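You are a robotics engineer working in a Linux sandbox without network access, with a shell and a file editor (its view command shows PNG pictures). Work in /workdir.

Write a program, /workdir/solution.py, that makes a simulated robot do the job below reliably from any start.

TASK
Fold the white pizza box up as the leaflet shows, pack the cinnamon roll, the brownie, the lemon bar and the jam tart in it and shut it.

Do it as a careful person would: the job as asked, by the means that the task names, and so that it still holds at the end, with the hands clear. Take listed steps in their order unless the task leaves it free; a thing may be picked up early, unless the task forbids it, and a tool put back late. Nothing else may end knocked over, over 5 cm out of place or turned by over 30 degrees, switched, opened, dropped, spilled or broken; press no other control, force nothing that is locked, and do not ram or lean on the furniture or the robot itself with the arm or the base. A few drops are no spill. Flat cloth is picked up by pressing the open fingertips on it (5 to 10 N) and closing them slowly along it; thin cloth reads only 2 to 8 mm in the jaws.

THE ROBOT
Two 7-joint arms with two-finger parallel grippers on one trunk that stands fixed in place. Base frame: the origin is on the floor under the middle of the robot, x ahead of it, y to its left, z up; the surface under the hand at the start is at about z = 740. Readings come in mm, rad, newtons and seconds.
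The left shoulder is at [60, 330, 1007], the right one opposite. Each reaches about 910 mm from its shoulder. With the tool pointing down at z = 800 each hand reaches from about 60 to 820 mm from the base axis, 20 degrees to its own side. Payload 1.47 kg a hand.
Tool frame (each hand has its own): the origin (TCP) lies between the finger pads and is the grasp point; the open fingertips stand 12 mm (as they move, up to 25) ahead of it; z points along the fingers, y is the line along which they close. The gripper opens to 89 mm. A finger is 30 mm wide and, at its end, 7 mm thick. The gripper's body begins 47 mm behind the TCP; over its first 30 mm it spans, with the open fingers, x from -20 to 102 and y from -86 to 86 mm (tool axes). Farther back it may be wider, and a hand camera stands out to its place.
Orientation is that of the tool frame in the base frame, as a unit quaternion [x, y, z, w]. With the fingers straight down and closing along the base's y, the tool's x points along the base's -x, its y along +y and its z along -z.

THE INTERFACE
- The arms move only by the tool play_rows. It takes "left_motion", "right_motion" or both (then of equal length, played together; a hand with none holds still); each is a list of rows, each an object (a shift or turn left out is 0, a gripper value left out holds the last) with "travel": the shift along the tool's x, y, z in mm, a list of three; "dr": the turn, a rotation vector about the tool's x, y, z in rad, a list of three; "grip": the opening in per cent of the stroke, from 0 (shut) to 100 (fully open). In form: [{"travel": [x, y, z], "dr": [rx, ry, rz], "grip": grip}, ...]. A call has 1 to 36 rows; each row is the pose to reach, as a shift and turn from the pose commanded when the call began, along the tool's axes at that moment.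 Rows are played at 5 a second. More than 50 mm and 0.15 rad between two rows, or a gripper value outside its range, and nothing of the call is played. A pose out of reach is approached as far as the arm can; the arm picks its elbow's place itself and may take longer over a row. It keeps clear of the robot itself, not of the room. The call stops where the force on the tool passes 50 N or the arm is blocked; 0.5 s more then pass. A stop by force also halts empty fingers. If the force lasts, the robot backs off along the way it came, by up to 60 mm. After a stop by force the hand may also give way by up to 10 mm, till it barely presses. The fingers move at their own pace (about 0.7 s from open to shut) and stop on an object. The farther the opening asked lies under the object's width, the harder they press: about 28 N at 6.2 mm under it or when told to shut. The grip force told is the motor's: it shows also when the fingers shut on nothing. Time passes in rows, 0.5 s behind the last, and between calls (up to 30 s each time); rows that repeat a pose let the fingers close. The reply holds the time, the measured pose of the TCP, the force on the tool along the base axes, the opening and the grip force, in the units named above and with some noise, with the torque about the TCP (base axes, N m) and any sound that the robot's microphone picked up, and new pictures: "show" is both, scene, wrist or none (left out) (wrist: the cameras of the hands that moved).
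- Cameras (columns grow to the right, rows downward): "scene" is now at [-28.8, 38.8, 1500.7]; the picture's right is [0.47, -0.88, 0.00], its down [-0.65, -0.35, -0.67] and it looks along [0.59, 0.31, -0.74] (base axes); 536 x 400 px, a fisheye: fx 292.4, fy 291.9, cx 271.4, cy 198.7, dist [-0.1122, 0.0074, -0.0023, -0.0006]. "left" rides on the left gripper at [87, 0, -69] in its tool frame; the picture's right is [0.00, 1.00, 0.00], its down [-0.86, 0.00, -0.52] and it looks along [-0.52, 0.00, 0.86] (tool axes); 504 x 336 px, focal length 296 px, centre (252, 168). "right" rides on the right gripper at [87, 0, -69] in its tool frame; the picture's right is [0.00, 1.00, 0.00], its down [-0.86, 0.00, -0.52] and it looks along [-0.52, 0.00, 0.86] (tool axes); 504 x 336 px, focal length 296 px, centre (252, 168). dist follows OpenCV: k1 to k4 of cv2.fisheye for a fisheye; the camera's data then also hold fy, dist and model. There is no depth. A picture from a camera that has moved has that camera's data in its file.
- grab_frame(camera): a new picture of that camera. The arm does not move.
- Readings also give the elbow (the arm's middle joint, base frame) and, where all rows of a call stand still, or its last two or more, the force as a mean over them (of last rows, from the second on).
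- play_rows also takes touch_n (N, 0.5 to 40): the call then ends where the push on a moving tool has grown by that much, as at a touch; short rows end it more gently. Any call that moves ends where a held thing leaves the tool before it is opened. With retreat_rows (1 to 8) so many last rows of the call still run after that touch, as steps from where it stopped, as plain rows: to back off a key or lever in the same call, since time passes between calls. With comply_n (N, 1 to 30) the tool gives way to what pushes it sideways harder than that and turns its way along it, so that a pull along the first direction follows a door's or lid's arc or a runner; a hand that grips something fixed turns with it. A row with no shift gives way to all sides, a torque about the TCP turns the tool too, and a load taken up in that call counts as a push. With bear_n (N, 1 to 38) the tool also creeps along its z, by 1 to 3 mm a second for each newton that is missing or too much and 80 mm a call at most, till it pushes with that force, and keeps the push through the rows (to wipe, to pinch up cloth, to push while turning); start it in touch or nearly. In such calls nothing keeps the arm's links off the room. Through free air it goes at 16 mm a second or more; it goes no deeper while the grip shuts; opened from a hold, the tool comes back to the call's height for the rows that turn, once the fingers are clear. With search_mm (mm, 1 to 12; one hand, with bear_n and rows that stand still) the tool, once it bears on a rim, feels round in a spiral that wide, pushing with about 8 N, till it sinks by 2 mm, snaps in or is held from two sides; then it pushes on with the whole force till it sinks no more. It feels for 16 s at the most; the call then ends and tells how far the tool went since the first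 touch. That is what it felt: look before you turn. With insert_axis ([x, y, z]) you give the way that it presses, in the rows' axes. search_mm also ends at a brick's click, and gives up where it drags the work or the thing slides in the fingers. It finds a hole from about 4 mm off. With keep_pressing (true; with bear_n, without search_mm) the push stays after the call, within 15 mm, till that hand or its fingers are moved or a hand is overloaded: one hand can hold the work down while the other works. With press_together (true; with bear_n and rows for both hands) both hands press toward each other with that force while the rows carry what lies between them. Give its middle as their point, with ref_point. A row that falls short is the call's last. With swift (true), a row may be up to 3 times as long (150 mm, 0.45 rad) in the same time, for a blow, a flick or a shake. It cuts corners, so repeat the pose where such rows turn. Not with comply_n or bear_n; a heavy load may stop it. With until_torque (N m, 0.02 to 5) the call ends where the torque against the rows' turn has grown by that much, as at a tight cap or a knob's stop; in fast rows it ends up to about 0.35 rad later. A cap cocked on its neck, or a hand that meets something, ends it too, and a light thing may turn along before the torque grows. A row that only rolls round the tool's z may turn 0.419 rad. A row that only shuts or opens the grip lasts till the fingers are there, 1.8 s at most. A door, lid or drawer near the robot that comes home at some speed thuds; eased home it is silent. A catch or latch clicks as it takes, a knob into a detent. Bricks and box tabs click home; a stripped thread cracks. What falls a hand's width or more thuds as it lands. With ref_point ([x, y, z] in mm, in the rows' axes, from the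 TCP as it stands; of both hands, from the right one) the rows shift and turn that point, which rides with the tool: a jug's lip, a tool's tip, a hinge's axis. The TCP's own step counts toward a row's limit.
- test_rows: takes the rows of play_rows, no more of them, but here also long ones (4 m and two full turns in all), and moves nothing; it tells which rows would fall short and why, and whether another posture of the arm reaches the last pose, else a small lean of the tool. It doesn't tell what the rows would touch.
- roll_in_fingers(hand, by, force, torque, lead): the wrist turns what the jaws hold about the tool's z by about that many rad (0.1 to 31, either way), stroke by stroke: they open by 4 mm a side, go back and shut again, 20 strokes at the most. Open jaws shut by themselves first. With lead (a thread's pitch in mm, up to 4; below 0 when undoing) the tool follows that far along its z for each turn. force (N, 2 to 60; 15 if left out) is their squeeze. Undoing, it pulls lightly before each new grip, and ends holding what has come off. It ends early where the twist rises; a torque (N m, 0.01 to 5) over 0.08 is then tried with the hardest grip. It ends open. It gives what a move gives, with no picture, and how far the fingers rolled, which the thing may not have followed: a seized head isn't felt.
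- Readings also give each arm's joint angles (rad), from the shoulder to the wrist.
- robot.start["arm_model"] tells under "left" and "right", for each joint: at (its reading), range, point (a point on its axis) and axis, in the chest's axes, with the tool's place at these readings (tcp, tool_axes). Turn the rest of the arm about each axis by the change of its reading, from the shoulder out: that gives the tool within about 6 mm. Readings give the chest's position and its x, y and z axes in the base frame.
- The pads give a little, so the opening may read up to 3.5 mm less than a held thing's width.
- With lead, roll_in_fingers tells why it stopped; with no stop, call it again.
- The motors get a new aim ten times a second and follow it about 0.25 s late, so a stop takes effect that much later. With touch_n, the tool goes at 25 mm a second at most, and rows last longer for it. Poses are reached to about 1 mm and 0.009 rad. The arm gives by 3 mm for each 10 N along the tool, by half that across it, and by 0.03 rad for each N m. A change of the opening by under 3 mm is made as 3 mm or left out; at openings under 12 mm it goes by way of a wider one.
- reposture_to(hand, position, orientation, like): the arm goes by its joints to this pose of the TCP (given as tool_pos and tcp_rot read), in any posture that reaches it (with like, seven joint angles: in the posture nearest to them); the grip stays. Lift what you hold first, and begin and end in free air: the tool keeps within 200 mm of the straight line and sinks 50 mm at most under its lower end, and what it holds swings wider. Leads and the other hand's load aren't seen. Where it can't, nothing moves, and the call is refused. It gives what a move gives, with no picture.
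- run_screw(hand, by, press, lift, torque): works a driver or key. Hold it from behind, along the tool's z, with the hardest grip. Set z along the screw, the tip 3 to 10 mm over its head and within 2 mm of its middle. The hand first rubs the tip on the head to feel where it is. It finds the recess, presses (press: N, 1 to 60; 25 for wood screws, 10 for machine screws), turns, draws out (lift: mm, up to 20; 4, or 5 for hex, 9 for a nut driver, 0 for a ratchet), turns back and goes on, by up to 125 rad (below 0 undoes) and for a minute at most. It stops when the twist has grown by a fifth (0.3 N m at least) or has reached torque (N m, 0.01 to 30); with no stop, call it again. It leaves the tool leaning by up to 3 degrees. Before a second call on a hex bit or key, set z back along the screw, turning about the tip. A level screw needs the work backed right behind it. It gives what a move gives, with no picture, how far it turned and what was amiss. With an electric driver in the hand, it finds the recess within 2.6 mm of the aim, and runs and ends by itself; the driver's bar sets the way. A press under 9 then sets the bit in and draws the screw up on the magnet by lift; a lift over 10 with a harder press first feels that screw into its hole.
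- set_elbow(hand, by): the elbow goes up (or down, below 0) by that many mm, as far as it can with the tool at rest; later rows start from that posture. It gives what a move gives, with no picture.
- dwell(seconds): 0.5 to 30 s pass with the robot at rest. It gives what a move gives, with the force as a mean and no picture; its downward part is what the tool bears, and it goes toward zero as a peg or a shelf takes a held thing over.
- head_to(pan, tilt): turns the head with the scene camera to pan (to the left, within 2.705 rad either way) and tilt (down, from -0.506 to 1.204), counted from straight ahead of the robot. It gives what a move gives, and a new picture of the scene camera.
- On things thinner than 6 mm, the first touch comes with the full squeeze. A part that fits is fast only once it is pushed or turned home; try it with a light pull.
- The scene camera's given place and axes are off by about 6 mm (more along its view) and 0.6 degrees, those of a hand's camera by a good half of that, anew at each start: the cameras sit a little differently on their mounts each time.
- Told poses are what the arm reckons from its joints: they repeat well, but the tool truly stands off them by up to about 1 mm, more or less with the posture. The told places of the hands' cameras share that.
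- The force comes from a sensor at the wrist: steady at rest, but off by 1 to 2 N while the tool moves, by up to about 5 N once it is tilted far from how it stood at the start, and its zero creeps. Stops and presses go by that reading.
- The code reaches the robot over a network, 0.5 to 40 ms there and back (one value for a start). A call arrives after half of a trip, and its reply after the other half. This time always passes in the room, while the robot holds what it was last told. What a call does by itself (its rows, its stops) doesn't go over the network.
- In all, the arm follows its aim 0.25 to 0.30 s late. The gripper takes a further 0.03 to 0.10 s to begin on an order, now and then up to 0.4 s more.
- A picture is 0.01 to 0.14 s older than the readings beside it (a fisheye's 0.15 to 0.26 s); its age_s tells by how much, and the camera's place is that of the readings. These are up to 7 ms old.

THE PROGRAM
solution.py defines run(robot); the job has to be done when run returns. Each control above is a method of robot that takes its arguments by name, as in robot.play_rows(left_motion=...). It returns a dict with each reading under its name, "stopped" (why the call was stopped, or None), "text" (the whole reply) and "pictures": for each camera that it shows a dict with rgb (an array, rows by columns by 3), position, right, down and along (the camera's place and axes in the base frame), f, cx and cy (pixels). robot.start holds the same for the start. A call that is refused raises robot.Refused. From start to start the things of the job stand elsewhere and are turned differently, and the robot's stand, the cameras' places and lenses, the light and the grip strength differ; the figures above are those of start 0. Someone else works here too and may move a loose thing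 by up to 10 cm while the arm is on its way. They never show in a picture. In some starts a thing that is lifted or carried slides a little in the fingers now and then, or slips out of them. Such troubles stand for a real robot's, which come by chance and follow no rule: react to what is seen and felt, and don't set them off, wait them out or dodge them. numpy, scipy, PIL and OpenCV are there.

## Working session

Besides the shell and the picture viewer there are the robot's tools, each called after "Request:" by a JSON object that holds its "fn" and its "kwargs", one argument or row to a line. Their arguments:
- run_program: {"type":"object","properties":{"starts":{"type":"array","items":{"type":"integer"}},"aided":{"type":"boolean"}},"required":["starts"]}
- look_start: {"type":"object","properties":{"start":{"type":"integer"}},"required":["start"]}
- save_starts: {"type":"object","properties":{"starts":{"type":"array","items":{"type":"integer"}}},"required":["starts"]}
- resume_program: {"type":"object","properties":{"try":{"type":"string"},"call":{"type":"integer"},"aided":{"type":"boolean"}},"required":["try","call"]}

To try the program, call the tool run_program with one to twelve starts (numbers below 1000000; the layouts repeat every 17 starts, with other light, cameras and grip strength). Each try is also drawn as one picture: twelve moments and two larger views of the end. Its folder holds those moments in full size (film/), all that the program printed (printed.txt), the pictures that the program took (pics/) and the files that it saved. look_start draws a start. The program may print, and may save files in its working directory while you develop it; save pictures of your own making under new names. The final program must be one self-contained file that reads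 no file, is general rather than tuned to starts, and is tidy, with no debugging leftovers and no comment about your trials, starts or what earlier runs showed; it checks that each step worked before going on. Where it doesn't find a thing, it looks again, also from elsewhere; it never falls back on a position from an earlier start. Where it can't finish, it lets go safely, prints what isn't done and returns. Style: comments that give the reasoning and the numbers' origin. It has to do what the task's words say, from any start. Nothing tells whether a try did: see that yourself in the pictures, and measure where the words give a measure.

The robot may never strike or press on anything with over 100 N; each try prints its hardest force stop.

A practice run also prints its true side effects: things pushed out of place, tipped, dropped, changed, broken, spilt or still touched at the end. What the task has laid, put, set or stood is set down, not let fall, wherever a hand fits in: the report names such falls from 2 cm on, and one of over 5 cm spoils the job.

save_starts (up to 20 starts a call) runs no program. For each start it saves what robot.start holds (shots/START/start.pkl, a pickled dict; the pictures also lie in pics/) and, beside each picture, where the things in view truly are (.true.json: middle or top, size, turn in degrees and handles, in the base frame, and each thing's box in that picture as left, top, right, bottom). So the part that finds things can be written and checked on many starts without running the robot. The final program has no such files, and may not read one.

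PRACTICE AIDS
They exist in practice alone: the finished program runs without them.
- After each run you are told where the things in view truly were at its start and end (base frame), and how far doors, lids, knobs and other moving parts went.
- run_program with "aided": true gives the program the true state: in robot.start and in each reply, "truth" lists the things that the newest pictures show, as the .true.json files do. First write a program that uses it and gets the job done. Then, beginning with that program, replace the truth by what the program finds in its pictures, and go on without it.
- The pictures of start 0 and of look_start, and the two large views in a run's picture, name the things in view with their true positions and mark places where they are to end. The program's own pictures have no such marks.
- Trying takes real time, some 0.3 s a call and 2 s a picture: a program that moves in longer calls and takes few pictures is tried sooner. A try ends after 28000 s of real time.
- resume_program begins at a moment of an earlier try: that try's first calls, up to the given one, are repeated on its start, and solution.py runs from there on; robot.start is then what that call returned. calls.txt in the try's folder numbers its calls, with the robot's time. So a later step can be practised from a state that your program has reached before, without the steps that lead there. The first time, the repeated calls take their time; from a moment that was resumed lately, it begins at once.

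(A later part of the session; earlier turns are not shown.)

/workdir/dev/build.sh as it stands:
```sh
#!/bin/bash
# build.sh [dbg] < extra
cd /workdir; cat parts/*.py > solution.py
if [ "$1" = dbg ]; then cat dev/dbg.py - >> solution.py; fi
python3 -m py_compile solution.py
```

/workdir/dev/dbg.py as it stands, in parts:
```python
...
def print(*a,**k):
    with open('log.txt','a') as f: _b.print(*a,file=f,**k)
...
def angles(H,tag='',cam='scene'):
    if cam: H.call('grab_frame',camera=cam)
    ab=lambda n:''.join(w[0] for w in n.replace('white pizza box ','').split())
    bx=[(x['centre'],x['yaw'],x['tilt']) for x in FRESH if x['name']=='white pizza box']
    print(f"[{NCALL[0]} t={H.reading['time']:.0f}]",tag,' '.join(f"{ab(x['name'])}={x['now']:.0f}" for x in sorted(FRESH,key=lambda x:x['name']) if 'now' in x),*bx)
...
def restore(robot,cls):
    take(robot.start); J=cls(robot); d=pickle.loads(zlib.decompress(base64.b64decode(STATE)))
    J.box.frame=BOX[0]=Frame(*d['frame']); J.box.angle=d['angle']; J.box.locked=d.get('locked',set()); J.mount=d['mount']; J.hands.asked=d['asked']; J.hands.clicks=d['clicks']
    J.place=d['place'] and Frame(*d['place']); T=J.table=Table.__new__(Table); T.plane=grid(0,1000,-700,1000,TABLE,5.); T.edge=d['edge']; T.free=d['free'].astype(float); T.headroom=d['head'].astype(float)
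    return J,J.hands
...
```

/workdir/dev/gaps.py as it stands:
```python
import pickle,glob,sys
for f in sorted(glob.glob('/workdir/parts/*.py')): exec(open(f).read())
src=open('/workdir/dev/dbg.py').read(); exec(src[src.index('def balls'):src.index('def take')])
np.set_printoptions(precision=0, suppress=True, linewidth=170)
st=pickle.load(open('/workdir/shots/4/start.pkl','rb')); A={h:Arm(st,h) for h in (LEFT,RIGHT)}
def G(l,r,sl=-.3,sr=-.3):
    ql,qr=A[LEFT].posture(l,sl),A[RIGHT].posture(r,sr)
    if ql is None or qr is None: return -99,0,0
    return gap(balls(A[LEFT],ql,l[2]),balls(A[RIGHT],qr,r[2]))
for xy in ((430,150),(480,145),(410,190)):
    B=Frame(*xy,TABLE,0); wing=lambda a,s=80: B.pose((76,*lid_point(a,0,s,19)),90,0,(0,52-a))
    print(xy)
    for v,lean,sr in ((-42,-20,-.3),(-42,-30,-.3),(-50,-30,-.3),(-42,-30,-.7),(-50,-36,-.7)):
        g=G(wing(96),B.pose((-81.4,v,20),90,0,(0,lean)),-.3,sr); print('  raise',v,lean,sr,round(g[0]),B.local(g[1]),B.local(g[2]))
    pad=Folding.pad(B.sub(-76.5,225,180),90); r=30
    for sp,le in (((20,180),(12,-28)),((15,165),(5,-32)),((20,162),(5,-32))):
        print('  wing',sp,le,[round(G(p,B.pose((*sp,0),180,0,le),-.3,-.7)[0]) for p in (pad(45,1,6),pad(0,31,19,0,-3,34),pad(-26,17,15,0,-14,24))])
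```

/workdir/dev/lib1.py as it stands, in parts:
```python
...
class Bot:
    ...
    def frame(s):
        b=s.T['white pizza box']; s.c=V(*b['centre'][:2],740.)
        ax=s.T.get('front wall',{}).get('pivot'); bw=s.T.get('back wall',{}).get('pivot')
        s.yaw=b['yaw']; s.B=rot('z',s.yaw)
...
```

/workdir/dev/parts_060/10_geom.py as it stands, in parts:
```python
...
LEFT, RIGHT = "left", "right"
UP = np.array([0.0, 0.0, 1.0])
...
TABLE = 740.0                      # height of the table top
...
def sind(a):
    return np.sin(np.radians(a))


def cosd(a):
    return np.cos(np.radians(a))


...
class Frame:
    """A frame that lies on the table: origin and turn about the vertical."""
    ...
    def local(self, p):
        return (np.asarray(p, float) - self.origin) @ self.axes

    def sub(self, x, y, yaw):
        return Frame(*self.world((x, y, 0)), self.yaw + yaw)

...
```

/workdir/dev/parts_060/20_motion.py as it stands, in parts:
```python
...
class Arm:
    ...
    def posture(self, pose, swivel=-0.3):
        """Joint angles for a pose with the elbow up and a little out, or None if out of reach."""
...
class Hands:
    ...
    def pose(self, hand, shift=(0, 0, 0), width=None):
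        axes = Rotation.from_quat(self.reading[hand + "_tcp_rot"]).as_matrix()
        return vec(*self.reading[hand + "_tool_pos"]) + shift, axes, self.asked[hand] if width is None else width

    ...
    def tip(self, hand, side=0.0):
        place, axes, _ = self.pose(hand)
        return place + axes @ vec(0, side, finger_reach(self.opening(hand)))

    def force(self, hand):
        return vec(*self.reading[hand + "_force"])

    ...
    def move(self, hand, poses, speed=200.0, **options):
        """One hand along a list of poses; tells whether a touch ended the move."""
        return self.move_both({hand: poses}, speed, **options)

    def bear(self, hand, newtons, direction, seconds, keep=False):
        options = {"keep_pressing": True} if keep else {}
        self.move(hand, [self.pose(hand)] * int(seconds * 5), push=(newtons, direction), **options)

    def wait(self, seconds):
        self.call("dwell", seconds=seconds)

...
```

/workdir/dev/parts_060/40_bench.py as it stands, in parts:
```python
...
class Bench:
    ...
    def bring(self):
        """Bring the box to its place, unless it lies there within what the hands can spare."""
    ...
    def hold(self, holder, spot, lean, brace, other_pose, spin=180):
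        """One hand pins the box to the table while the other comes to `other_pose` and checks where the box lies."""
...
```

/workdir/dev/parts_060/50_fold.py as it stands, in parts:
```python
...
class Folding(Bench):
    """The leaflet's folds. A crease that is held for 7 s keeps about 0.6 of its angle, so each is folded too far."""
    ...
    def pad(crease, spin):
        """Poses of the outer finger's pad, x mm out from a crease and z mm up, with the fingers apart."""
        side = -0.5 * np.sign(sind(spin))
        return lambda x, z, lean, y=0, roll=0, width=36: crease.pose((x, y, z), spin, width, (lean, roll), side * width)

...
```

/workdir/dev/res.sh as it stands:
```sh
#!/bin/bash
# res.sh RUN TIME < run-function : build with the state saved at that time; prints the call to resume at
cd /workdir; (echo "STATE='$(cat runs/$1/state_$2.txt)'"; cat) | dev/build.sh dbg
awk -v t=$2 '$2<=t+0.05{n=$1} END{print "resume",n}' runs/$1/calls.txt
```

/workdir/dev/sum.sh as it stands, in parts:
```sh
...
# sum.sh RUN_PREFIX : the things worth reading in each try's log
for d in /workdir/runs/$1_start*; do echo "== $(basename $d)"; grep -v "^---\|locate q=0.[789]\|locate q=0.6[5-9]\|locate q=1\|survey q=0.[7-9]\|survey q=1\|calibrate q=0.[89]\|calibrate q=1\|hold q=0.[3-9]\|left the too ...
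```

```bash
cd /workdir && f(){ sed -E 's/ +/ /g; s/\[ /[/g; s/ \]/]/g; s/ g [0-9]+//g; s/ q \[[^]]*\]//; s/STOP stopped in//; s/ r tip.* w 0.0//' | cut -c1-130; }; for s in 10 11 15; do echo == $s; grep -B5 "act:.*STOP" runs/060_start$s/calls.log | grep -v "hold\|lift_edge:82[0-9]" | f; done; echo; grep -h -A2 "lift_edge:84[0-9]" runs/060_start1[234]/calls.log | grep "act:" | f | tail -24; python3 dev/lifts.py 060 | sed -E 's/\. +/ /g; s/\.\]/]/g; s/\[ +/[/g' | awk '/^[a-z]/{print; w=$0} /start/{ if (w=="near wing" || $0 ~ /-> F \[-?[0-2] / || $0 !~ /->/) print}'
```

```text
== 10
248 lift_edge:835 t=481 gap 41 l tip [-99.6 217.5 2.4] F [-2.3 -0. 3.3] w 36.6 
249 lift_edge:837 t=483 gap 37 l tip [-95.7 217.4 2.2] F [-12.5 2.7 5.5] w 38.9 
250 lift_edge:842 t=485 gap 35 l tip [-89.8 217.4 22.4] F [-12.1 1.4 0.4] w 38.5 
251 lift_edge:845 t=486 gap 48 l tip [-106.6 218.3 25.4] F [-0.4 -0.5 -0.3] w 36.3 
252 act:868 t=488 gap 59 l tip [-104.3 217.8 9.3] F [-0.9 -0.1 -0.1] w 36.3 
253 act:869 t=490 gap 52 l tip [-95.8 217.3 11.2] F [-5.5 -0. 0.1] w 37.4  row 2 (left hand): the force on the tool changed 
== 11
213 lift_edge:835 t=418 gap 45 l tip [-100. 217.7 3.] F [-1.7 -0.4 3.7] w 36.4 
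214 lift_edge:837 t=420 gap 40 l tip [-95.7 218. 2.7] F [-12.2 0.7 5.8] w 38.5 
215 lift_edge:842 t=423 gap 37 l tip [-89.4 217.8 23.6] F [-11.5 3.9 0.7] w 38.1 
216 lift_edge:845 t=424 gap 50 l tip [-106.7 218.4 25.9] F [-0.1 -0.5 -0.3] w 36.0 
217 act:868 t=426 gap 59 l tip [-104. 217.4 9.9] F [-0.1 -0.3 -0.5] w 36.0 
218 act:869 t=428 gap 54 l tip [-96.2 217.2 11.4] F [-4.3 0.8 -0.1] w 36.8  row 2 (left hand): the force on the tool changed 
== 15
287 lift_edge:835 t=559 gap 38 l tip [101. 224.6 2.5] F [1.7 -1.5 1.6] w 36.0 
288 lift_edge:837 t=561 gap 33 l tip [95.5 224.8 2.] F [11. -1.6 1.5] w 38.1 
289 lift_edge:842 t=564 gap 37 l tip [87.5 225.9 24.9] F [11.2 0.5 0.9] w 38.1 
290 lift_edge:845 t=565 gap 49 l tip [106.3 225. 20.9] F [0.5 -1.5 0.2] w 36.0 
291 act:868 t=566 gap 56 l tip [98.6 224. 8.] F [0.7 -2.1 3.1] w 36.0 
292 act:869 t=568 gap 53 l tip [92.7 224. 14.4] F [3.7 -1. -1.2] w 36.4  row 2 (left hand): the force on the tool changed 
--
334 lift_edge:835 t=648 gap 66 l tip [-0.4 321. 2.4] F [0.1 -0.6 2.4] w 36.0 
335 lift_edge:837 t=650 gap 57 l tip [-0.1 315.1 2.6] F [-1.8 11.8 4.8] w 38.8 
336 lift_edge:842 t=653 gap 52 l tip [0.1 307.8 25.1] F [-1.5 10.1 4.2] w 38.4 
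337 lift_edge:845 t=654 gap 72 l tip [-0.4 325.8 22.7] F [0.3 -1.5 0.5] w 35.7 
338 act:868 t=656 gap 83 l tip [0.6 316.5 8.4] F [0.3 -1.8 2.1] w 35.7 
339 act:869 t=657 gap 79 l tip [-0.7 313.9 10.1] F [0.3 0.8 0.1] w 36.4  row 2 (left hand): the force on the tool changed 

242 act:868 t=467 gap 59 l tip [104.8 224.4 10.6] F [-0.4 -0.2 0.4] w 36.4 
243 act:869 t=468 gap 52 l tip [92.7 225.4 15.2] F [3. -0.3 -0.4] w 36.7 
267 act:868 t=516 gap 91 l tip [0.7 325.7 10.7] F [-0.8 -0.4 0.] w 35.7 
268 act:869 t=517 gap 79 l tip [-0.2 314.3 15.3] F [-0.9 4.2 0.1] w 36.4 
64 act:868 t=126 gap 109 l tip [40.3 15.5 8.] F [7.4 -2.4 23.3] w 0.0 r tip [-116.4 -10.2 9.7] F [0.5 -0.1 0.2] w 36.3 
65 act:869 t=127 gap 97 l tip [40.2 15.5 8.] F [6.4 -1.7 25.8] w 0.0 r tip [-106.3 -9.8 15.6] F [-4.5 -0.6 -0.6] w 37.4 
89 act:868 t=176 gap 55 l tip [116.5 9.7 10.7] F [0.3 -0.1 -0.2] w 35.5 
90 act:869 t=177 gap 51 l tip [105.3 9.9 16.9] F [3.8 -0.9 -1.1] w 36.3 
218 act:868 t=426 gap 59 l tip [-106.5 217.9 9.8] F [-0.1 0. 0.] w 35.5 
219 act:869 t=427 gap 49 l tip [-96. 217.4 12.6] F [-8.5 0.8 0.3] w 37.4 
243 act:868 t=476 gap 60 l tip [103.8 224.8 9.5] F [-0.1 -0.4 -0.3] w 36.3 
244 act:869 t=478 gap 53 l tip [92.2 225.9 15.7] F [3.9 0.7 -1.4] w 37.4 
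268 act:868 t=527 gap 91 l tip [1.1 325.1 10.3] F [0.2 -0.7 0.1] w 35.9 
269 act:869 t=528 gap 81 l tip [-0.9 315.4 14.5] F [0.3 3.9 -0.3] w 36.6 
65 act:868 t=124 gap 84 l tip [39.7 15.5 7.8] F [5.3 -0.7 26.1] w 0.0 r tip [-119. -11. 9.2] F [-0.1 0.3 -0.1] w 35.5 
66 act:869 t=125 gap 85 l tip [39.7 15.6 7.8] F [5.5 -0.5 25.6] w 0.0 r tip [-108.6 -9.9 16.] F [-4.9 -0.6 -0.9] w 36.4 
90 act:868 t=176 gap 56 l tip [116.9 10.1 9.7] F [0. 0.6 0.2] w 36.0 
91 act:869 t=177 gap 50 l tip [106.7 10.4 17.7] F [2.5 0.9 -1.] w 36.4 
246 act:868 t=473 gap 60 l tip [-105.6 217.9 9.] F [-0.7 0.1 -0.2] w 35.5 
247 act:869 t=475 gap 52 l tip [-95.4 217.6 13.2] F [-7.4 1.6 1.1] w 36.8 
271 act:868 t=522 gap 59 l tip [104.9 225. 9.5] F [-0.2 0.3 -0.3] w 36.0 
272 act:869 t=524 gap 53 l tip [93.9 224.6 16.1] F [4.2 0.3 -1.] w 36.8 
296 act:868 t=574 gap 89 l tip [-0.7 325.4 9.2] F [-0.2 0.1 -0.3] w 36.0 
297 act:869 t=575 gap 78 l tip [-0.3 315.7 15.1] F [-2.2 5. -0.1] w 36.8 
near side
far side
near wing
 /060_start1 x  -1.1 F [12 -3 4] hold F [-8 1 25] -> F [13 -2 2] holder moved [0 0] F [-8 0 24]
 /060_start1 x  -1.3 F [13 -3 7] hold F [-8 -1 24] -> F [9 -3 2] holder moved [0.1 0 ] F [-8 -1 24]
 060_start10 x  -2.3 F [12 -3 6] hold F [-7 -1 24] -> F [12 -1 0] holder moved [-0 0.1] F [-7 -1 24]
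 060_start10 x  -3.0 F [12 -2 5] hold F [-7 0 24] -> F [9 -2 1] holder moved [0.1 0 ] F [-7 0 24]
 060_start11 x  -2.3 F [12 -1 6] hold F [-7 3 25] -> F [12 -4 1] holder moved [0 0] F [-7 2 25]
 060_start11 x  -3.1 F [13 -1 6] hold F [-9 1 24] -> F [9 -0 1] holder moved [0.1 0 ] F [-9 2 24]
 060_start12 x   0.0 F [13 -3 6] hold F [-6 2 25] -> F [12 -4 1] holder moved [0.1 0 ] F [-7 2 25]
 060_start13 x  -0.8 F [12 -1 6] hold F [-7 2 25] -> F [12 -4 1] holder moved [0 0] F [-7 2 25]
 060_start14 x  -1.6 F [12 -3 6] hold F [-6 1 25] -> F [11 -2 1] holder moved [-0.1 -0 ] F [-7 0 25]
 060_start15 x  -1.5 F [12 -1 6] hold F [-6 1 25] -> F [13 -1 2] holder moved [-0 0.1] F [-7 1 25]
 /060_start4 x  -0.8 F [12 -3 5] hold F [-8 1 24] -> F [-0 -0 0] holder moved [0.1 0 ] F [-6 2 25]
 /060_start4 x  -1.5 F [13 -5 6] hold F [-7 1 24] -> F [9 -5 1] holder moved [-0.1 -0 ] F [-7 2 24]
 /060_start6 x  -1.2 F [13 -0 7] hold F [-8 1 24] -> F [13 -2 2] holder moved [0.1 0 ] F [-8 1 24]
 /060_start7 x  -1.9 F [12 0 7] hold F [-6 3 24] -> F [12 -1 1] holder moved [0 -0.1] F [-7 2 24]
 /060_start8 x  -1.4 F [14 -4 6] hold F [-8 2 24] -> F [0 -0 0] holder moved [0 0] F [-7 3 25]
 /060_start8 x  -1.4 F [12 -4 4] hold F [-7 3 25] -> F [0 -0 0] holder moved [0.1 0 ] F [-8 2 25]
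 /060_start8 x  -1.5 F [12 -5 5] hold F [-7 2 25] -> F [-0 -0 0] holder moved [0 0] F [-7 2 25]
 /060_start8 x  -1.5 F [13 -5 6] hold F [-7 2 25] -> F [-0 -0 -0] holder moved [0 0] F [-7 3 25]
 /060_start8 x  -1.5 F [13 -4 7] hold F [-7 2 25] -> F [-0 -0 0] holder moved [0 0] F [-6 3 25]
 /060_start8 x  -1.8 F [12 -1 6] hold F [-7 2 25] -> F [11 -2 2] holder moved [0.1 0 ] F [-8 2 24]
 /060_start9 x  -0.9 F [14 -2 7] hold F [-7 -0 24] -> F [11 -2 1] holder moved [-0.1 -0 ] F [-7 -1 24]
far wing
 /060_start8 x  -1.9 F [12 1 1] hold F [-6 -5 24] -> F [0 0 0] holder moved [-0.2  0.3] F [-6 -4 24]
flap
```

```bash
cd /workdir && f(){ sed -E 's/ +/ /g; s/\[ /[/g; s/ \]/]/g; s/ q \[[^]]*\]//; s/STOP stopped in//' | cut -c1-150; }; for d in $(grep -l "F 15.8\|F 7.9" runs/060_*/log.txt); do echo $d; grep -B1 -A3 "grip_softly.* g \(16\|8\) " $(dirname $d)/calls.log | f; done; grep "^--- Folding the near wing" runs/060_start8/log.txt; sed -n '/t=4[3-5][0-9]/p' runs/060_start8/calls.log | f | cut -c1-120 | head -3
cat > dev/r_lift.py <<'E'
def run(robot):
    J,H=restore(robot,Job); box=J.box; name='near wing'
    where, length, hand, spin, roll, _, *holding = J.FLAPS[name]
    J.bring()
    J.hold(RIGHT,*holding,box.frame.sub(*where).pose((length + 10, 60 * np.sign(roll), 120), spin, 36, (6, 0)),180)
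    crease=box.frame.sub(*where); out=crease.axes[:,0]; pad=J.pad(crease,spin)
    def trial(lean=6,F=12,step=3.55,down=0.3,first=None,top=14.5):
        H.move(hand, [pad(length + 9, 25, lean), pad(length + 7, 2, lean)], 150)
        H.move(hand, [pad(length + 7, 1, lean)] * 3 + [pad(length + 2, 1, lean)], 15, push=(2, -UP))
        reach = (H.tip(hand) - H.arm[hand].points[0]) * (1, 1, 0)
        H.bear(hand, F, -out - UP * ((0.1 + 0.2 * out @ reach / np.linalg.norm(reach)) if first is None else first), 1.2)
        x, _, z = crease.local(H.tip(hand, -18 * np.sign(sind(spin)))); f0=crease.axes.T@H.force(hand)
        H.move(hand, [pad(x + length * (cosd(a) - 1), z + length * sind(a), lean) for a in np.arange(min(3,step), top, step)], push=(F, -out - down * UP))
        f1=crease.axes.T@H.force(hand); p=crease.local(H.tip(hand, -18 * np.sign(sind(spin))))
        H.move(hand, [H.pose(hand, out * 25)], 80)
        i=lambda v:' '.join(f'{x:.0f}' for x in v)
        return f"[z{z:.1f} {i(f0)} > {i(f1)} z{p[2]:.0f}]"
    for kw in (dict(),dict(step=1.7),dict(F=15),dict(lean=10),dict(lean=3),dict(down=0.0),dict(down=0.6),dict(first=-0.25),dict(first=0.15),dict()):
        print(kw,*[trial(**kw) for _ in range(3)])
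    angles(H,'end',LEFT)
E
dev/res.sh 060_start8 $(grep "^--- Folding the near wing" runs/060_start8/log.txt | sed 's/.*t=//') < dev/r_lift.py
```

```text
runs/060_start10/log.txt
397 grip_softly:1126 t=772 gap 417 r tip [-86.7 -301.6 8.9] F [-0.5 0. 0.5] w 41.1 g 2  row 5 (right hand): the held thing left the tool;
398 grip_softly:1126 t=774 gap 418 r tip [-88.3 -302.1 9.3] F [-0.4 -0.2 0.4] w 40.7 g 8 
399 carry:1149 t=775 gap 431 r tip [-86.6 -302. 70.3] F [-0.7 -0.2 0.] w 41.1 g 3 
400 carry:1150 t=778 gap 221 r tip [-32.3 35.9 69.1] F [-0.7 -0.4 0.3] w 41.1 g 3 
401 carry:1153 t=782 gap 212 r tip [-32.3 36.2 7.6] F [-0.9 -0.5 1.1] w 41.1 g 3  row 16 (right hand): the force on the tool change
runs/060_start7/log.txt
355 carry:1143 t=707 gap 364 r tip [104.4 -211. 8.8] F [-0. -0.3 0.3] w 60.5 g 0 
356 grip_softly:1126 t=709 gap 364 r tip [104.5 -211. 9.] F [0.1 -0. 0.1] w 41.2 g 16 
357 carry:1149 t=710 gap 363 r tip [104.4 -210.3 25.5] F [0.1 -0. 0.2] w 45.6 g 2  row 2 (right hand): the held thing left the tool;
358 carry:1149 t=711 gap 364 r tip [104.6 -211.5 70.2] F [-0.1 0. -0.2] w 45.1 g 2 
359 carry:1150 t=713 gap 322 r tip [33.5 -33. 70.6] F [0.4 0.1 0.] w 45.1 g 2 
--- Folding the near wing t=437.1
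220 let_go:633 t=431 gap 39 l tip [-5.8 51.5 98.8] F [0.1 0.2 0.2] w 0.0 g 22 
221 park:621 t=433 gap 501 r tip [-69.2 -603.4 256.3] F [-0. 0.3 0.2] w 26.0 g 0 
222 look:614 t=435 gap 474 l tip [-20.1 -1. 212.4] F [0.1 0.5 0.] w 0.0 g 22 
resume 249
```

Request:
{"fn": "resume_program", "kwargs": {
  "try": "060_start8",
  "call": 249,
  "aided": true
}}

```text
start 8: the program ran to its end; ended at 658 s after 160 calls; force stops 0; side effects: bakebox lid is still touched; picture: runs/061_start8/film.png
truly, at the start (base frame, mm): white pizza box middle [425.0, 164.0, 741.0], turned -29.0 degrees; cinnamon roll middle [427.0, -193.0, 758.0], turned 128.0 degrees; white pizza box inside top [426.0, 165.0, 743.0], turned -29.0 degrees; brownie middle [451.0, -83.0, 755.0], turned 133.0 degrees; lemon bar middle [495.0, -140.0, 755.0], turned 124.0 degrees; jam tart middle [383.0, -136.0, 754.0], turned 128.0 degrees; white pizza box right side middle [517.0, 112.0, 741.0], turned to 0.0 degrees (shut 90.0, open 0.0); baking tin middle [439.0, -138.0, 744.0], turned 128.0 degrees; white pizza box front wall middle [371.0, 67.0, 741.0], turned to -0.0 degrees (shut 90.0, open 0.0); white pizza box back wall middle [479.0, 260.0, 741.0], turned to -0.0 degrees (shut 90.0, open 0.0); white pizza box left side middle [334.0, 215.0, 741.0], turned to 0.0 degrees (shut 90.0, open 0.0); white pizza box wall top middle [358.0, 44.0, 741.0], turned to -0.0 degrees (shut 90.0, open 0.0); white pizza box right front ear middle [462.0, 14.0, 741.0], turned to -0.0 degrees (shut 90.0, open 0.0); white pizza box right back ear middle [570.0, 208.0, 741.0], turned to 0.0 degrees (shut 90.0, open 0.0); white pizza box inner wall middle [345.0, 21.0, 741.0], turned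 to 0.0 degrees (shut 90.0, open 0.0); white pizza box left front ear middle [279.0, 117.0, 741.0], turned to -0.0 degrees (shut 90.0, open 0.0)
truly, at the end (base frame, mm): white pizza box middle [419.0, 202.0, 742.0], turned -2.0 degrees; brownie middle [451.0, -83.0, 755.0], turned 133.0 degrees; white pizza box left lid wing middle [331.0, 423.0, 742.0], turned to 0.0 degrees (shut 90.0, open 0.0); white pizza box lid middle [426.0, 417.0, 741.0], turned to 0.0 degrees (shut 90.0, open 0.0); white pizza box back wall middle [423.0, 312.0, 741.0], turned to -0.0 degrees (shut 90.0, open 0.0); white pizza box left back ear middle [366.0, 290.0, 765.0], turned to 83.5 degrees (shut 90.0, open 0.0); white pizza box right lid wing middle [522.0, 417.0, 742.0], turned to 0.1 degrees (shut 90.0, open 0.0); white pizza box lid flap middle [430.0, 517.0, 742.0], turned to 0.0 degrees (shut 90.0, open 0.0); white pizza box left side middle [337.0, 205.0, 765.0], turned to 89.1 degrees (shut 90.0, open 0.0); leaflet middle [771.0, 246.0, 873.0], turned -105.0 degrees
truly, parts that move: white pizza box right side turns from 90 (shut) to 0 (open) degrees: 0 at the start, 0 to 143.8 on the way, 89.1 at the end; white pizza box front wall turns from 90 (shut) to 0 (open) degrees: -0 at the start, -2.7 to 90.6 on the way, 89.4 at the end; white pizza box back wall turns from 90 (shut) to 0 (open) degrees: -0 at the start, -1.9 to 0.4 on the way, -0 at the end; white pizza box left side turns from 90 (shut) to 0 (open) degrees: 0 at the start, 0 to 146.5 on the way, 89.1 at the end; white pizza box wall top turns from 90 (shut) to 0 (open) degrees: -0 at the start, -0 to 98 on the way, 88.9 at the end; white pizza box right front ear turns from 90 (shut) to 0 (open) degrees: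 -0 at the start, -21.3 to 159.3 on the way, 89.6 at the end; white pizza box right back ear turns from 90 (shut) to 0 (open) degrees: 0 at the start, -21.3 to 147.2 on the way, 83.7 at the end; white pizza box inner wall turns from 90 (shut) to 0 (open) degrees: 0 at the start, 0 to 103.2 on the way, 90.3 at the end
```

```bash
cd /workdir && cat $(ls -d runs/061*)/log.txt | cut -c1-200
```

```text
{} [z1.0 13 -3 8 > 12 -5 -1 z8] [z0.4 12 -4 5 > 12 -5 -2 z7] [z0.6 12 -1 6 > 12 -5 -2 z7]
{'step': 1.7} [z0.6 13 -4 6 > 13 -6 -1 z7] [z0.6 12 -5 5 > 13 -6 -1 z7] [z0.8 13 -4 6 > 13 -6 -1 z7]
{'F': 15} [z0.6 15 -3 8 > 16 -7 -0 z6] [z0.5 15 -3 7 > 16 -8 -1 z7] [z0.5 16 -3 8 > 15 -4 -1 z7]
{'lean': 10} [z1.1 13 -3 8 > 12 -5 -1 z7] [z0.8 13 -0 8 > 12 -5 -1 z8] [z3.8 2 -1 4 > -0 -1 0 z9]
{'lean': 3} [z3.1 3 -1 6 > 0 -0 0 z8] [z3.1 2 -0 4 > -0 -0 0 z8] [z3.2 1 -0 3 > -0 -0 0 z7]
{'down': 0.0} [z0.9 12 -3 5 > 12 -4 -1 z7] [z0.9 12 -4 5 > 10 -5 -1 z8] [z0.6 12 -5 5 > 12 -5 -1 z7]
{'down': 0.6} [z0.5 13 -4 5 > 14 -6 -1 z6] [z0.6 12 -0 6 > 14 -4 -0 z5] [z0.9 13 -4 7 > 13 -5 -1 z6]
{'first': -0.25} [z0.9 12 -5 1 > 13 -5 -1 z9] [z1.0 12 -5 1 > 13 -5 -1 z9] [z1.3 12 -5 1 > 13 -4 -1 z9]
{'first': 0.15} [z0.6 10 0 10 > 12 -4 -0 z5] [z0.6 12 -4 10 > 11 -5 -1 z5] [z0.7 11 -0 11 > 12 -2 -0 z4]
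{} [z1.0 12 -4 6 > 13 -5 -0 z7] [z3.4 1 -1 2 > -0 -0 1 z7] [z0.6 13 -4 6 > 12 -5 0 z8]
[158 t=658] end bw=-0 iw=90 lbe=84 llw=0 ls=89 l=0 lf=0 rbe=84 rlw=0 rs=89 ([419.0, 202.0, 742.0], -2.0, 0)
```

```bash
cd /workdir && cat > dev/r_lift.py <<'E'
def run(robot):
    J,H=restore(robot,Job); box=J.box; name='near wing'
    where, length, hand, spin, roll, _, *holding = J.FLAPS[name]
    J.bring()
    J.hold(RIGHT,holding[0],holding[1],(-1.55,0.2),box.frame.sub(*where).pose((length + 10, 60 * np.sign(roll), 120), spin, 36, (6, 0)),180)
    crease=box.frame.sub(*where); out=crease.axes[:,0]; pad=J.pad(crease,spin)
    i=lambda v:' '.join(f'{x:.0f}' for x in v)
    def trial(k=0.7,F=12,stages=((0,10),(10,18)),lean=6,wait=0):
        H.move(hand, [pad(length + 11, 25, lean), pad(length + 9, 2, lean)], 150)
        H.move(hand, [pad(length + 9, 1, lean)] * 3 + [pad(length + 4, 1, lean)], 15, push=(2, -UP))
        reach = (H.tip(hand) - H.arm[hand].points[0]) * (1, 1, 0)
        H.bear(hand, F, -out - UP * (0.1 + 0.2 * out @ reach / np.linalg.norm(reach)), 1.4)
        s=''
        for a0,a1 in stages:
            x, y, z = crease.local(H.tip(hand, -18 * np.sign(sind(spin)))); f=crease.axes.T@H.force(hand)
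            s+=f"x{x-length:.0f} z{z:.1f} {i(f)} > "
            H.move(hand, [pad(x + length * (cosd(a) - cosd(a0)), z + length * (sind(a)-sind(a0)), lean, y+k*f[1]) for a in [*np.linspace(a0,a1,int((a1-a0)/3.3)+1)]+[a1]*wait], push=(F, -out - 0.3 * UP))
        f1=crease.axes.T@H.force(hand); p=crease.local(H.tip(hand, -18 * np.sign(sind(spin))))
        H.move(hand, [H.pose(hand, out * 25)], 80)
        return f"[{s}{i(f1)} x{p[0]-length:.0f} z{p[2]:.0f}]"
    for kw in (dict(k=0),dict(k=0.5),dict(k=0.8),dict(k=0,F=8),dict(k=0.7,F=8),dict(k=0.7,F=6)):
        print(kw,*[trial(**kw) for _ in range(3)],sep='\n  '); angles(H,'',LEFT)
    print(trial(stages=((0,10),(10,42)))); H.wait(2); angles(H,'end',LEFT)
E
dev/res.sh 060_start8 437.1 < dev/r_lift.py
```

```text
resume 249
```

Request:
{"fn": "resume_program", "kwargs": {
  "try": "060_start8",
  "call": 249,
  "aided": true
}}

```text
start 8: the program ran to its end; ended at 613 s after 131 calls; force stops 0; side effects: bakebox lid is still touched; picture: runs/062_start8/film.png
truly, at the start (base frame, mm): white pizza box middle [425.0, 164.0, 741.0], turned -29.0 degrees; cinnamon roll middle [427.0, -193.0, 758.0], turned 128.0 degrees; white pizza box inside top [426.0, 165.0, 743.0], turned -29.0 degrees; brownie middle [451.0, -83.0, 755.0], turned 133.0 degrees; lemon bar middle [495.0, -140.0, 755.0], turned 124.0 degrees; jam tart middle [383.0, -136.0, 754.0], turned 128.0 degrees; white pizza box right side middle [517.0, 112.0, 741.0], turned to 0.0 degrees (shut 90.0, open 0.0); baking tin middle [439.0, -138.0, 744.0], turned 128.0 degrees; white pizza box front wall middle [371.0, 67.0, 741.0], turned to -0.0 degrees (shut 90.0, open 0.0); white pizza box back wall middle [479.0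, 260.0, 741.0], turned to -0.0 degrees (shut 90.0, open 0.0); white pizza box left side middle [334.0, 215.0, 741.0], turned to 0.0 degrees (shut 90.0, open 0.0); white pizza box wall top middle [358.0, 44.0, 741.0], turned to -0.0 degrees (shut 90.0, open 0.0); white pizza box right front ear middle [462.0, 14.0, 741.0], turned to -0.0 degrees (shut 90.0, open 0.0); white pizza box right back ear middle [570.0, 208.0, 741.0], turned to 0.0 degrees (shut 90.0, open 0.0); white pizza box inner wall middle [345.0, 21.0, 741.0], turned to 0.0 degrees (shut 90.0, open 0.0); white pizza box left front ear middle [279.0, 117.0, 741.0], turned to -0.0 degrees (shut 90.0, open 0.0)
truly, at the end (base frame, mm): white pizza box middle [418.0, 203.0, 742.0], turned -3.0 degrees; brownie middle [451.0, -83.0, 755.0], turned 133.0 degrees; white pizza box left lid wing middle [334.0, 426.0, 745.0], turned to 11.4 degrees (shut 90.0, open 0.0); white pizza box lid middle [428.0, 418.0, 741.0], turned to 0.0 degrees (shut 90.0, open 0.0); white pizza box back wall middle [423.0, 314.0, 741.0], turned to -0.0 degrees (shut 90.0, open 0.0); white pizza box left back ear middle [367.0, 292.0, 765.0], turned to 83.5 degrees (shut 90.0, open 0.0); white pizza box right lid wing middle [523.0, 417.0, 742.0], turned to 0.1 degrees (shut 90.0, open 0.0); white pizza box lid flap middle [433.0, 519.0, 742.0], turned to 0.0 degrees (shut 90.0, open 0.0); white pizza box left side middle [336.0, 207.0, 765.0], turned to 89.2 degrees (shut 90.0, open 0.0); leaflet middle [771.0, 246.0, 873.0], turned -105.0 degrees
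truly, parts that move: white pizza box right side turns from 90 (shut) to 0 (open) degrees: 0 at the start, 0 to 89.2 on the way, 89.1 at the end; white pizza box front wall turns from 90 (shut) to 0 (open) degrees: -0 at the start, -0 to 89.4 on the way, 89.4 at the end; white pizza box back wall turns from 90 (shut) to 0 (open) degrees: -0 at the start, -0 to -0 on the way, -0 at the end; white pizza box left side turns from 90 (shut) to 0 (open) degrees: 0 at the start, 0 to 89.2 on the way, 89.2 at the end; white pizza box wall top turns from 90 (shut) to 0 (open) degrees: -0 at the start, -0 to 88.9 on the way, 88.9 at the end; white pizza box right front ear turns from 90 (shut) to 0 (open) degrees: -0 at the start, -0 to -0 on the way, -0 at the end; white pizza box right back ear turns from 90 (shut) to 0 (open) degrees: 0 at the start, 0 to 83.8 on the way, 83.7 at the end; white pizza box inner wall turns from 90 (shut) to 0 (open) degrees: 0 at the start, 0 to 90.2 on the way, 90.2 at the end
```

```bash
cd /workdir && cat $(ls -d runs/062*)/log.txt | sed -E 's/bw=.*(llw=[-0-9]+).*\(/\1 (/' | cut -c1-200
```

```text
{'k': 0}
  [x-2 z0.6 12 -1 6 > x-2 z4.5 11 -6 -1 > 11 -4 -2 x-3 z9]
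  [x-2 z0.7 13 -4 6 > x-2 z4.8 11 -5 -1 > 11 -4 -2 x-3 z10]
  [x-1 z0.8 12 -4 5 > x-2 z5.8 12 -6 -1 > 12 -4 -2 x-3 z10]
[26 t=478]  llw=0 ([420.0, 202.0, 742.0], -2.0, 0)
{'k': 0.5}
  [x-2 z1.0 12 -4 7 > x-2 z4.5 11 1 -1 > 12 -3 -2 x-3 z9]
  [x-1 z0.7 13 -1 6 > x-2 z4.3 12 -5 -1 > 12 1 -2 x-3 z9]
  [x-2 z0.6 11 -2 6 > x-2 z5.0 12 -3 -1 > 13 1 -2 x-3 z9]
[44 t=503]  llw=0 ([419.0, 203.0, 742.0], -2.0, 0)
{'k': 0.8}
  [x-2 z1.0 13 -5 6 > x-2 z4.8 11 3 -1 > 14 -6 -1 x-4 z10]
  [x-2 z0.9 13 -5 6 > x-2 z4.4 11 3 -1 > 13 -5 -1 x-4 z10]
  [x-3 z0.8 13 -4 7 > x-2 z3.9 10 3 -1 > 13 -5 -1 x-4 z10]
[62 t=527]  llw=0 ([418.0, 203.0, 742.0], -3.0, 0)
{'k': 0, 'F': 8}
  [x-2 z1.3 8 -2 5 > x-2 z5.8 9 -4 -1 > -0 -0 0 x-10 z14]
  [x-2 z0.7 9 -3 3 > x-2 z5.0 8 -3 -1 > -1 -0 1 x-10 z13]
  [x-2 z0.6 8 -2 6 > x-2 z4.8 8 -3 -1 > -0 -1 0 x-10 z13]
[80 t=552]  llw=0 ([418.0, 203.0, 742.0], -3.0, 0)
{'k': 0.7, 'F': 8}
  [x-2 z0.8 9 -2 5 > x-2 z4.9 7 -0 -2 > -0 -0 0 x-10 z13]
  [x-2 z0.8 8 -3 3 > x-2 z5.0 8 0 -1 > 0 -0 1 x-10 z14]
  [x-2 z0.7 8 -2 4 > x-2 z4.8 7 -0 -2 > -0 -0 0 x-9 z13]
[98 t=576]  llw=0 ([418.0, 203.0, 742.0], -3.0, 0)
{'k': 0.7, 'F': 6}
  [x-2 z0.9 7 -2 4 > x-2 z5.1 6 -0 -2 > -0 -0 0 x-8 z13]
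  [x-2 z0.9 7 -2 4 > x-7 z8.1 -1 -0 0 > -0 -1 0 x-15 z11]
  [x-2 z0.7 6 -2 2 > x-2 z5.1 6 -0 -2 > -1 -0 0 x-8 z13]
[116 t=600]  llw=0 ([418.0, 203.0, 742.0], -3.0, 0)
[x-2 z0.5 13 -3 5 > x-2 z4.8 11 1 -1 > -1 -0 1 x-20 z29]
[123 t=613] end llw=11 ([418.0, 203.0, 742.0], -3.0, 0)
```

```bash
cd /workdir && cat > dev/r_lift.py <<'E'
def run(robot):
    J,H=restore(robot,Job); box=J.box; name='near wing'
    where, length, hand, spin, roll, _, *holding = J.FLAPS[name]
    J.bring()
    J.hold(RIGHT,holding[0],holding[1],(-1.55,0.2),box.frame.sub(*where).pose((length + 10, 60 * np.sign(roll), 120), spin, 36, (6, 0)),180)
    crease=box.frame.sub(*where); out=crease.axes[:,0]; pad=J.pad(crease,spin)
    i=lambda v:' '.join(f'{x:.0f}' for x in v)
    def trial(k=0.35,F=8,stages=((0,19),),lean=6,P=5,step=3.3,dn=0.1,roll=0,tilt=0):
        H.move(hand, [pad(length + 9, 25, lean,0,roll), pad(length + 7, 2, lean,0,roll)], 150)
        H.move(hand, [pad(length + 7, 1, lean,0,roll)] * 4 + [pad(length + 2, 1, lean,0,roll)], 15, push=(P, -UP))
        reach = (H.tip(hand) - H.arm[hand].points[0]) * (1, 1, 0)
        H.bear(hand, F, -out - UP * (dn + 0.2 * out @ reach / np.linalg.norm(reach)), 1.4)
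        s=''
        for a0,a1 in stages:
            x, y, z = crease.local(H.tip(hand, -18 * np.sign(sind(spin)))); f=crease.axes.T@H.force(hand)
            s+=f"z{z:.1f} {i(f)} > "
            H.move(hand, [pad(x + length * (cosd(a) - cosd(a0)), z + length * (sind(a)-sind(a0)), lean+tilt*a, y+k*f[1],roll) for a in np.linspace(a0,a1,int((a1-a0)/step)+1)], push=(F, -out - 0.3 * UP))
        f1=crease.axes.T@H.force(hand); p=crease.local(H.tip(hand, -18 * np.sign(sind(spin))))
        H.move(hand, [H.pose(hand, out * 25)], 80)
        return f"[{s}{i(f1)} x{p[0]-length:.0f} z{p[2]:.0f}]"
    for kw in (dict(P=2),dict(),dict(lean=9),dict(lean=12),dict(lean=15),dict(lean=3),dict(lean=0),dict(step=6),dict(step=1.5),dict(tilt=0.5),dict(tilt=1),dict(tilt=-0.5),dict(F=10),dict(F=10,lean=9)):
        print(kw,*[trial(**kw) for _ in range(2)])
    angles(H,'end',LEFT)
E
dev/res.sh 060_start8 437.1 < dev/r_lift.py
```

```text
resume 249
```

Request:
{"fn": "resume_program", "kwargs": {
  "try": "060_start8",
  "call": 249,
  "aided": true
}}

```text
start 8: the program crashed; ended at 635 s after 125 calls; force stops 0; side effects: bakebox lid is still touched; picture: runs/063_start8/film.png
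truly, at the start (base frame, mm): white pizza box middle [425.0, 164.0, 741.0], turned -29.0 degrees; cinnamon roll middle [427.0, -193.0, 758.0], turned 128.0 degrees; white pizza box inside top [426.0, 165.0, 743.0], turned -29.0 degrees; brownie middle [451.0, -83.0, 755.0], turned 133.0 degrees; lemon bar middle [495.0, -140.0, 755.0], turned 124.0 degrees; jam tart middle [383.0, -136.0, 754.0], turned 128.0 degrees; white pizza box right side middle [517.0, 112.0, 741.0], turned to 0.0 degrees (shut 90.0, open 0.0); baking tin middle [439.0, -138.0, 744.0], turned 128.0 degrees; white pizza box front wall middle [371.0, 67.0, 741.0], turned to -0.0 degrees (shut 90.0, open 0.0); white pizza box back wall middle [479.0, 260.0, 741.0], turned to -0.0 degrees (shut 90.0, open 0.0); white pizza box left side middle [334.0, 215.0, 741.0], turned to 0.0 degrees (shut 90.0, open 0.0); white pizza box wall top middle [358.0, 44.0, 741.0], turned to -0.0 degrees (shut 90.0, open 0.0); white pizza box right front ear middle [462.0, 14.0, 741.0], turned to -0.0 degrees (shut 90.0, open 0.0); white pizza box right back ear middle [570.0, 208.0, 741.0], turned to 0.0 degrees (shut 90.0, open 0.0); white pizza box inner wall middle [345.0, 21.0, 741.0], turned to 0.0 degrees (shut 90.0, open 0.0); white pizza box left front ear middle [279.0, 117.0, 741.0], turned to -0.0 degrees (shut 90.0, open 0.0)
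truly, at the end (base frame, mm): white pizza box middle [419.0, 203.0, 742.0], turned -3.0 degrees; brownie middle [451.0, -83.0, 755.0], turned 133.0 degrees; white pizza box left lid wing middle [334.0, 425.0, 742.0], turned to 0.1 degrees (shut 90.0, open 0.0); white pizza box lid middle [429.0, 418.0, 741.0], turned to 0.0 degrees (shut 90.0, open 0.0); white pizza box back wall middle [424.0, 313.0, 742.0], turned to -0.0 degrees (shut 90.0, open 0.0); white pizza box left back ear middle [367.0, 291.0, 765.0], turned to 83.5 degrees (shut 90.0, open 0.0); white pizza box right lid wing middle [524.0, 417.0, 742.0], turned to 0.2 degrees (shut 90.0, open 0.0); white pizza box lid flap middle [433.0, 518.0, 742.0], turned to 0.0 degrees (shut 90.0, open 0.0); white pizza box left side middle [337.0, 206.0, 765.0], turned to 89.1 degrees (shut 90.0, open 0.0); leaflet middle [771.0, 246.0, 873.0], turned -105.0 degrees
truly, parts that move: white pizza box right side turns from 90 (shut) to 0 (open) degrees: 0 at the start, 0 to 89.2 on the way, 89.1 at the end; white pizza box front wall turns from 90 (shut) to 0 (open) degrees: -0 at the start, -0 to 89.4 on the way, 89.4 at the end; white pizza box back wall turns from 90 (shut) to 0 (open) degrees: -0 at the start, -0 to -0 on the way, -0 at the end; white pizza box left side turns from 90 (shut) to 0 (open) degrees: 0 at the start, 0 to 89.2 on the way, 89.1 at the end; white pizza box wall top turns from 90 (shut) to 0 (open) degrees: -0 at the start, -0 to 88.9 on the way, 88.9 at the end; white pizza box right front ear turns from 90 (shut) to 0 (open) degrees: -0 at the start, -0 to -0 on the way, -0 at the end; white pizza box right back ear turns from 90 (shut) to 0 (open) degrees: 0 at the start, 0 to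 83.8 on the way, 83.7 at the end; white pizza box inner wall turns from 90 (shut) to 0 (open) degrees: 0 at the start, 0 to 90.2 on the way, 90.2 at the end
Traceback (most recent call last):
  File "solution.py", line 1458, in run
    print(kw,*[trial(**kw) for _ in range(2)])
               ~~~~~^^^^^^
  File "solution.py", line 1453, in trial
    H.move(hand, [pad(x + length * (cosd(a) - cosd(a0)), z + length * (sind(a)-sind(a0)), lean+tilt*a, y+k*f[1],roll) for a in np.linspace(a0,a1,int((a1-a0)/step)+1)], push=(F, -out - 0.3 * UP))
    ~~~~~~^^^^^^^^^^^^^^^^^^^^^^^^^^^^^^^^^^^^^^^^^^^^^^^^^^^^^^^^^^^^^^^^^^^^^^^^^^^^^^^^^^^^^^^^^^^^^^^^^^^^^^^^^^^^^^^^^^^^^^^^^^^^^^^^^^^^^^^^^^^^^^^^^^^^^^^^^^^^^^^^^^^^^^^^^^^^^^^^^^^^^^^^
  File "solution.py", line 223, in move
    return self.move_both({hand: poses}, speed, **options)
           ~~~~~~~~~~~~~~^^^^^^^^^^^^^^^^^^^^^^^^^^^^^^^^^
  File "solution.py", line 217, in move_both
    raise Trouble(stopped)
<run_path>.Trouble: stopped in row 6 (right hand): the arm was blocked (forearm on the other arm); the commanded pose is now the measured one
```

```bash
cd /workdir && cat $(ls -d runs/063*)/log.txt | sed -E 's/bw=.*(llw=[-0-9]+).*\(/\1 (/' | cut -c1-200
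```

```text
{'P': 2} [z0.7 9 -3 3 > 0 -0 -0 x-9 z14] [z0.8 8 -2 5 > -0 -0 0 x-9 z13]
{} [z0.6 9 -2 8 > 9 -2 -2 x-2 z8] [z0.5 8 -1 8 > 0 -0 0 x-9 z12]
{'lean': 9} [z1.0 9 -0 11 > 0 -0 0 x-8 z12] [z0.8 9 -1 11 > -0 -0 0 x-8 z12]
{'lean': 12} [z1.3 10 2 20 > -0 -0 0 x-8 z9] [z1.2 9 -1 12 > -0 -0 0 x-10 z13]
{'lean': 15} [z1.5 11 1 16 > -0 -0 0 x-13 z12] [z-0.1 11 1 21 > -0 -0 0 x-6 z11]
   !! 62 trial:1453 stopped in row 5 (left hand): the held thing left the tool; the commanded pose is now the measured one
     62 trial:1453 t=538 gap 39 l tip [-98.  217.6   3.3] F [0.3 0.4 0.4] w 36.0 g 0 r tip [  3.5 178.3   3.4] F [ 5.9 -1.6 24.7] w 0.0 g 22 STOP stopped in row 5 (left hand): the held thing left the 
   !! 68 trial:1453 stopped in row 5 (left hand): the held thing left the tool; the commanded pose is now the measured one
     68 trial:1453 t=546 gap 37 l tip [-97.7 217.2   3.9] F [-0.1  0.1  0.5] w 36.0 g 0 r tip [  3.4 178.3   3.4] F [ 5.8 -1.4 24.8] w 0.0 g 22 STOP stopped in row 5 (left hand): the held thing left t
{'lean': 3} [z0.4 8 0 9 > -0 -1 0 x-8 z13] [z0.4 8 -2 8 > -0 -0 0 x-7 z11]
{'lean': 0} [z3.1 2 1 5 > -0 -0 0 x-24 z11] [z3.1 2 1 5 > -0 -0 0 x-25 z11]
{'step': 6} [z0.6 8 -2 6 > -2 -1 1 x-8 z14] [z0.6 9 -2 6 > -1 -1 0 x-7 z13]
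{'step': 1.5} [z0.7 9 -2 6 > 9 -1 -2 x-2 z10] [z0.6 8 -1 8 > 8 -2 -2 x-2 z10]
{'tilt': 0.5} [z0.8 9 -1 6 > 11 -2 -2 x-3 z10] [z0.7 8 -2 5 > 11 -2 -2 x-3 z10]
{'tilt': 1} [z0.5 8 -1 9 > 13 -3 -1 x-3 z10] [z0.6 9 -1 10 > 12 -3 -0 x-4 z10]
   !! 124 trial:1453 left hand out of reach, approached as far as the arm can: row 5 (row 5: the arm would meet the robot's body; short by 2.0 mm and 0
     124 trial:1453 t=635 gap -11 l tip [-87.1 216.9  12.2] F [0.4 0.2 0.7] w 36.0 g 0 r tip [  3.9 178.5   4.4] F [-3.3 -0.7  7.9] w 0.0 g 23 STOP stopped in row 6 (right hand): the arm was blocked (
```

```bash
cd /workdir && cat > dev/gaps2.py <<'E'
src=open('/workdir/dev/gaps.py').read(); exec(src[:src.index('for xy')])
np.set_printoptions(precision=2)
print(A[LEFT].limits.T)
for y in (135,180,215):
  for x in (385,395,406,420,430,440):
    B=Frame(x,y,TABLE,0); pad=Folding.pad(B.sub(-76.5,218,180),90)
    def q4(p):
        q=A[LEFT].posture(p); return '  - ' if q is None else f'{q[3]:.2f}'
    print(x,y,'start',q4(B.sub(-76.5,218,180).pose((49.5,-60,120),90,36,(6,0))),'lift',q4(pad(64,25,6)),'under',*[q4(pad(39.5+6,3.5,l)) for l in (20,17,14,11)],'mid',*[q4(pad(22,22,l)) for l in (20,14)])
E
python3 dev/gaps2.py; grep -h "shoulder" runs/06[0]_start1/log.txt | cut -c1-260;  grep "act:86[89]\|act:87[0-9]\|locate" runs/060_start1/calls.log | sed -E 's/ +/ /g; s/\[ /[/g; s/ r tip.*//' | awk '/t=4[3-9]|t=5[0-4]/' | cut -c1-150
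```

```text
[[-3.05 -2.02 -3.05 -0.05 -3.05 -1.66 -3.05]
 [ 3.05  2.06  3.05  3.16  3.05  3.11  3.05]]
385 135 start 3.01 lift   -  under   -    -    -    -  mid   -    - 
395 135 start 3.04 lift   -  under   -    -    -    -  mid   -    - 
406 135 start 3.01 lift   -  under   -    -    -    -  mid   -    - 
420 135 start 2.98 lift   -  under   -    -    -    -  mid   -    - 
430 135 start 2.95 lift   -  under   -    -    -    -  mid   -  3.04
440 135 start 2.93 lift   -  under   -    -    -    -  mid 3.03 3.01
385 180 start 3.00 lift   -  under   -    -    -    -  mid   -    - 
395 180 start 2.98 lift   -  under   -    -    -    -  mid   -    - 
406 180 start 2.95 lift   -  under   -    -    -    -  mid   -    - 
420 180 start 2.92 lift   -  under 3.03   -    -    -  mid   -    - 
430 180 start 2.90 lift   -  under 2.99   -    -    -  mid   -  3.03
440 180 start 2.88 lift 3.02 under 2.95 3.03   -  3.04 mid 3.02 3.04
385 215 start 2.94 lift   -  under   -    -    -    -  mid   -    - 
395 215 start 2.92 lift   -  under   -    -    -    -  mid   -    - 
406 215 start 2.90 lift   -  under   -    -    -    -  mid   -    - 
420 215 start 2.87 lift 3.04 under 3.02   -    -    -  mid 3.04 3.03
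430 215 start 2.85 lift 3.04 under 2.99 3.02   -  3.03 mid 3.00 3.03
440 215 start 2.82 lift 3.01 under 2.95 2.99 3.01 3.03 mid 2.97 3.00
   !! 247 act:868 left hand out of reach, approached as far as the arm can: row 1 (row 1: joint 4 at its end (1 is at the shoulder); short by 6.0 mm
   !! 272 act:868 left hand out of reach, approached as far as the arm can: row 1 (row 1: joint 4 at its end (1 is at the shoulder); short by 8.0 mm
[233 t=448] locate q=0.79 [406.2 135.2] -0.2 err [0.6 -0.8] -0.0 fw=90/89 wt=90/89 iw=90/90 ns=90/89 nfe=90/90 nbe=76/82 fs=90/89 ffe=90/90 fbe=79/84
247 act:868 t=472 gap 52 l tip [-107.4 218. 26.5] F [0.6 0.4 0.2] w 35.6 g 0
248 act:869 t=474 gap 53 l tip [-92.3 218.4 15. ] F [0.5 0.2 0.6] w 35.6 g 0
249 act:872 t=477 gap 29 l tip [-38.4 217.9 19. ] F [0.6 -0.3 -0.2] w 23.5 g 0
250 act:874 t=484 gap 29
251 act:878 t=486 gap 70 l tip [-88.4 238.3 90.9] F [1. 0.1 0. ] w 35.6 g 0
[258 t=497] locate q=0.70 [406.4 137.5] 0.0 err [0.7 -0.4] 0.1 fw=90 wt=90/89 iw=90 ns=90/89 nfe=90 nbe=76/82 nw=90/9 fs=90/89 ffe=90 fbe=78/84
[258 t=497] locate q=0.83 [406.4 137.5] 0.0 err [0.7 -0.3] 0.1 fw=90 wt=90/89 iw=90 ns=90/89 nfe=90 nbe=76/82 nw=9/9 fs=90/89 ffe=90 fbe=78/84
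272 act:868 t=522 gap 48 l tip [-105.8 217.9 26.3] F [0.3 0. 0.3] w 36.1 g 0
273 act:869 t=524 gap 52 l tip [-95.2 217.3 13.5] F [-6.1 1.6 1.7] w 37.6 g 3
274 act:872 t=526 gap 28 l tip [-40.2 217.9 19.1] F [-2.2 -1.5 3.8] w 24.4 g 2
275 act:874 t=534 gap 29 l tip [-40. 218.2 19.1] F [-2.1 -1.1 3. ] w 24.4 g 1
276 act:878 t=536 gap 68 l tip [-88.9 237.6 91.9] F [0.6 0.2 0.5] w 36.1 g 0
[283 t=546] locate q=0.84 [406.2 138.7] 0.1 err [0.9 -0.4] 0.1 fw=90 wt=90/89 iw=90 ns=90/89 nfe=90 nbe=76/82 nw=94/95 fs=90/89 ffe=90 fbe=77/84
[283 t=546] locate q=0.84 [406.2 138.7] 0.1 err [0.9 -0.4] 0.1 fw=90 wt=90/89 iw=90 ns=90/89 nfe=90 nbe=76/82 nw=94/95 fs=90/89 ffe=90 fbe=77/84
```

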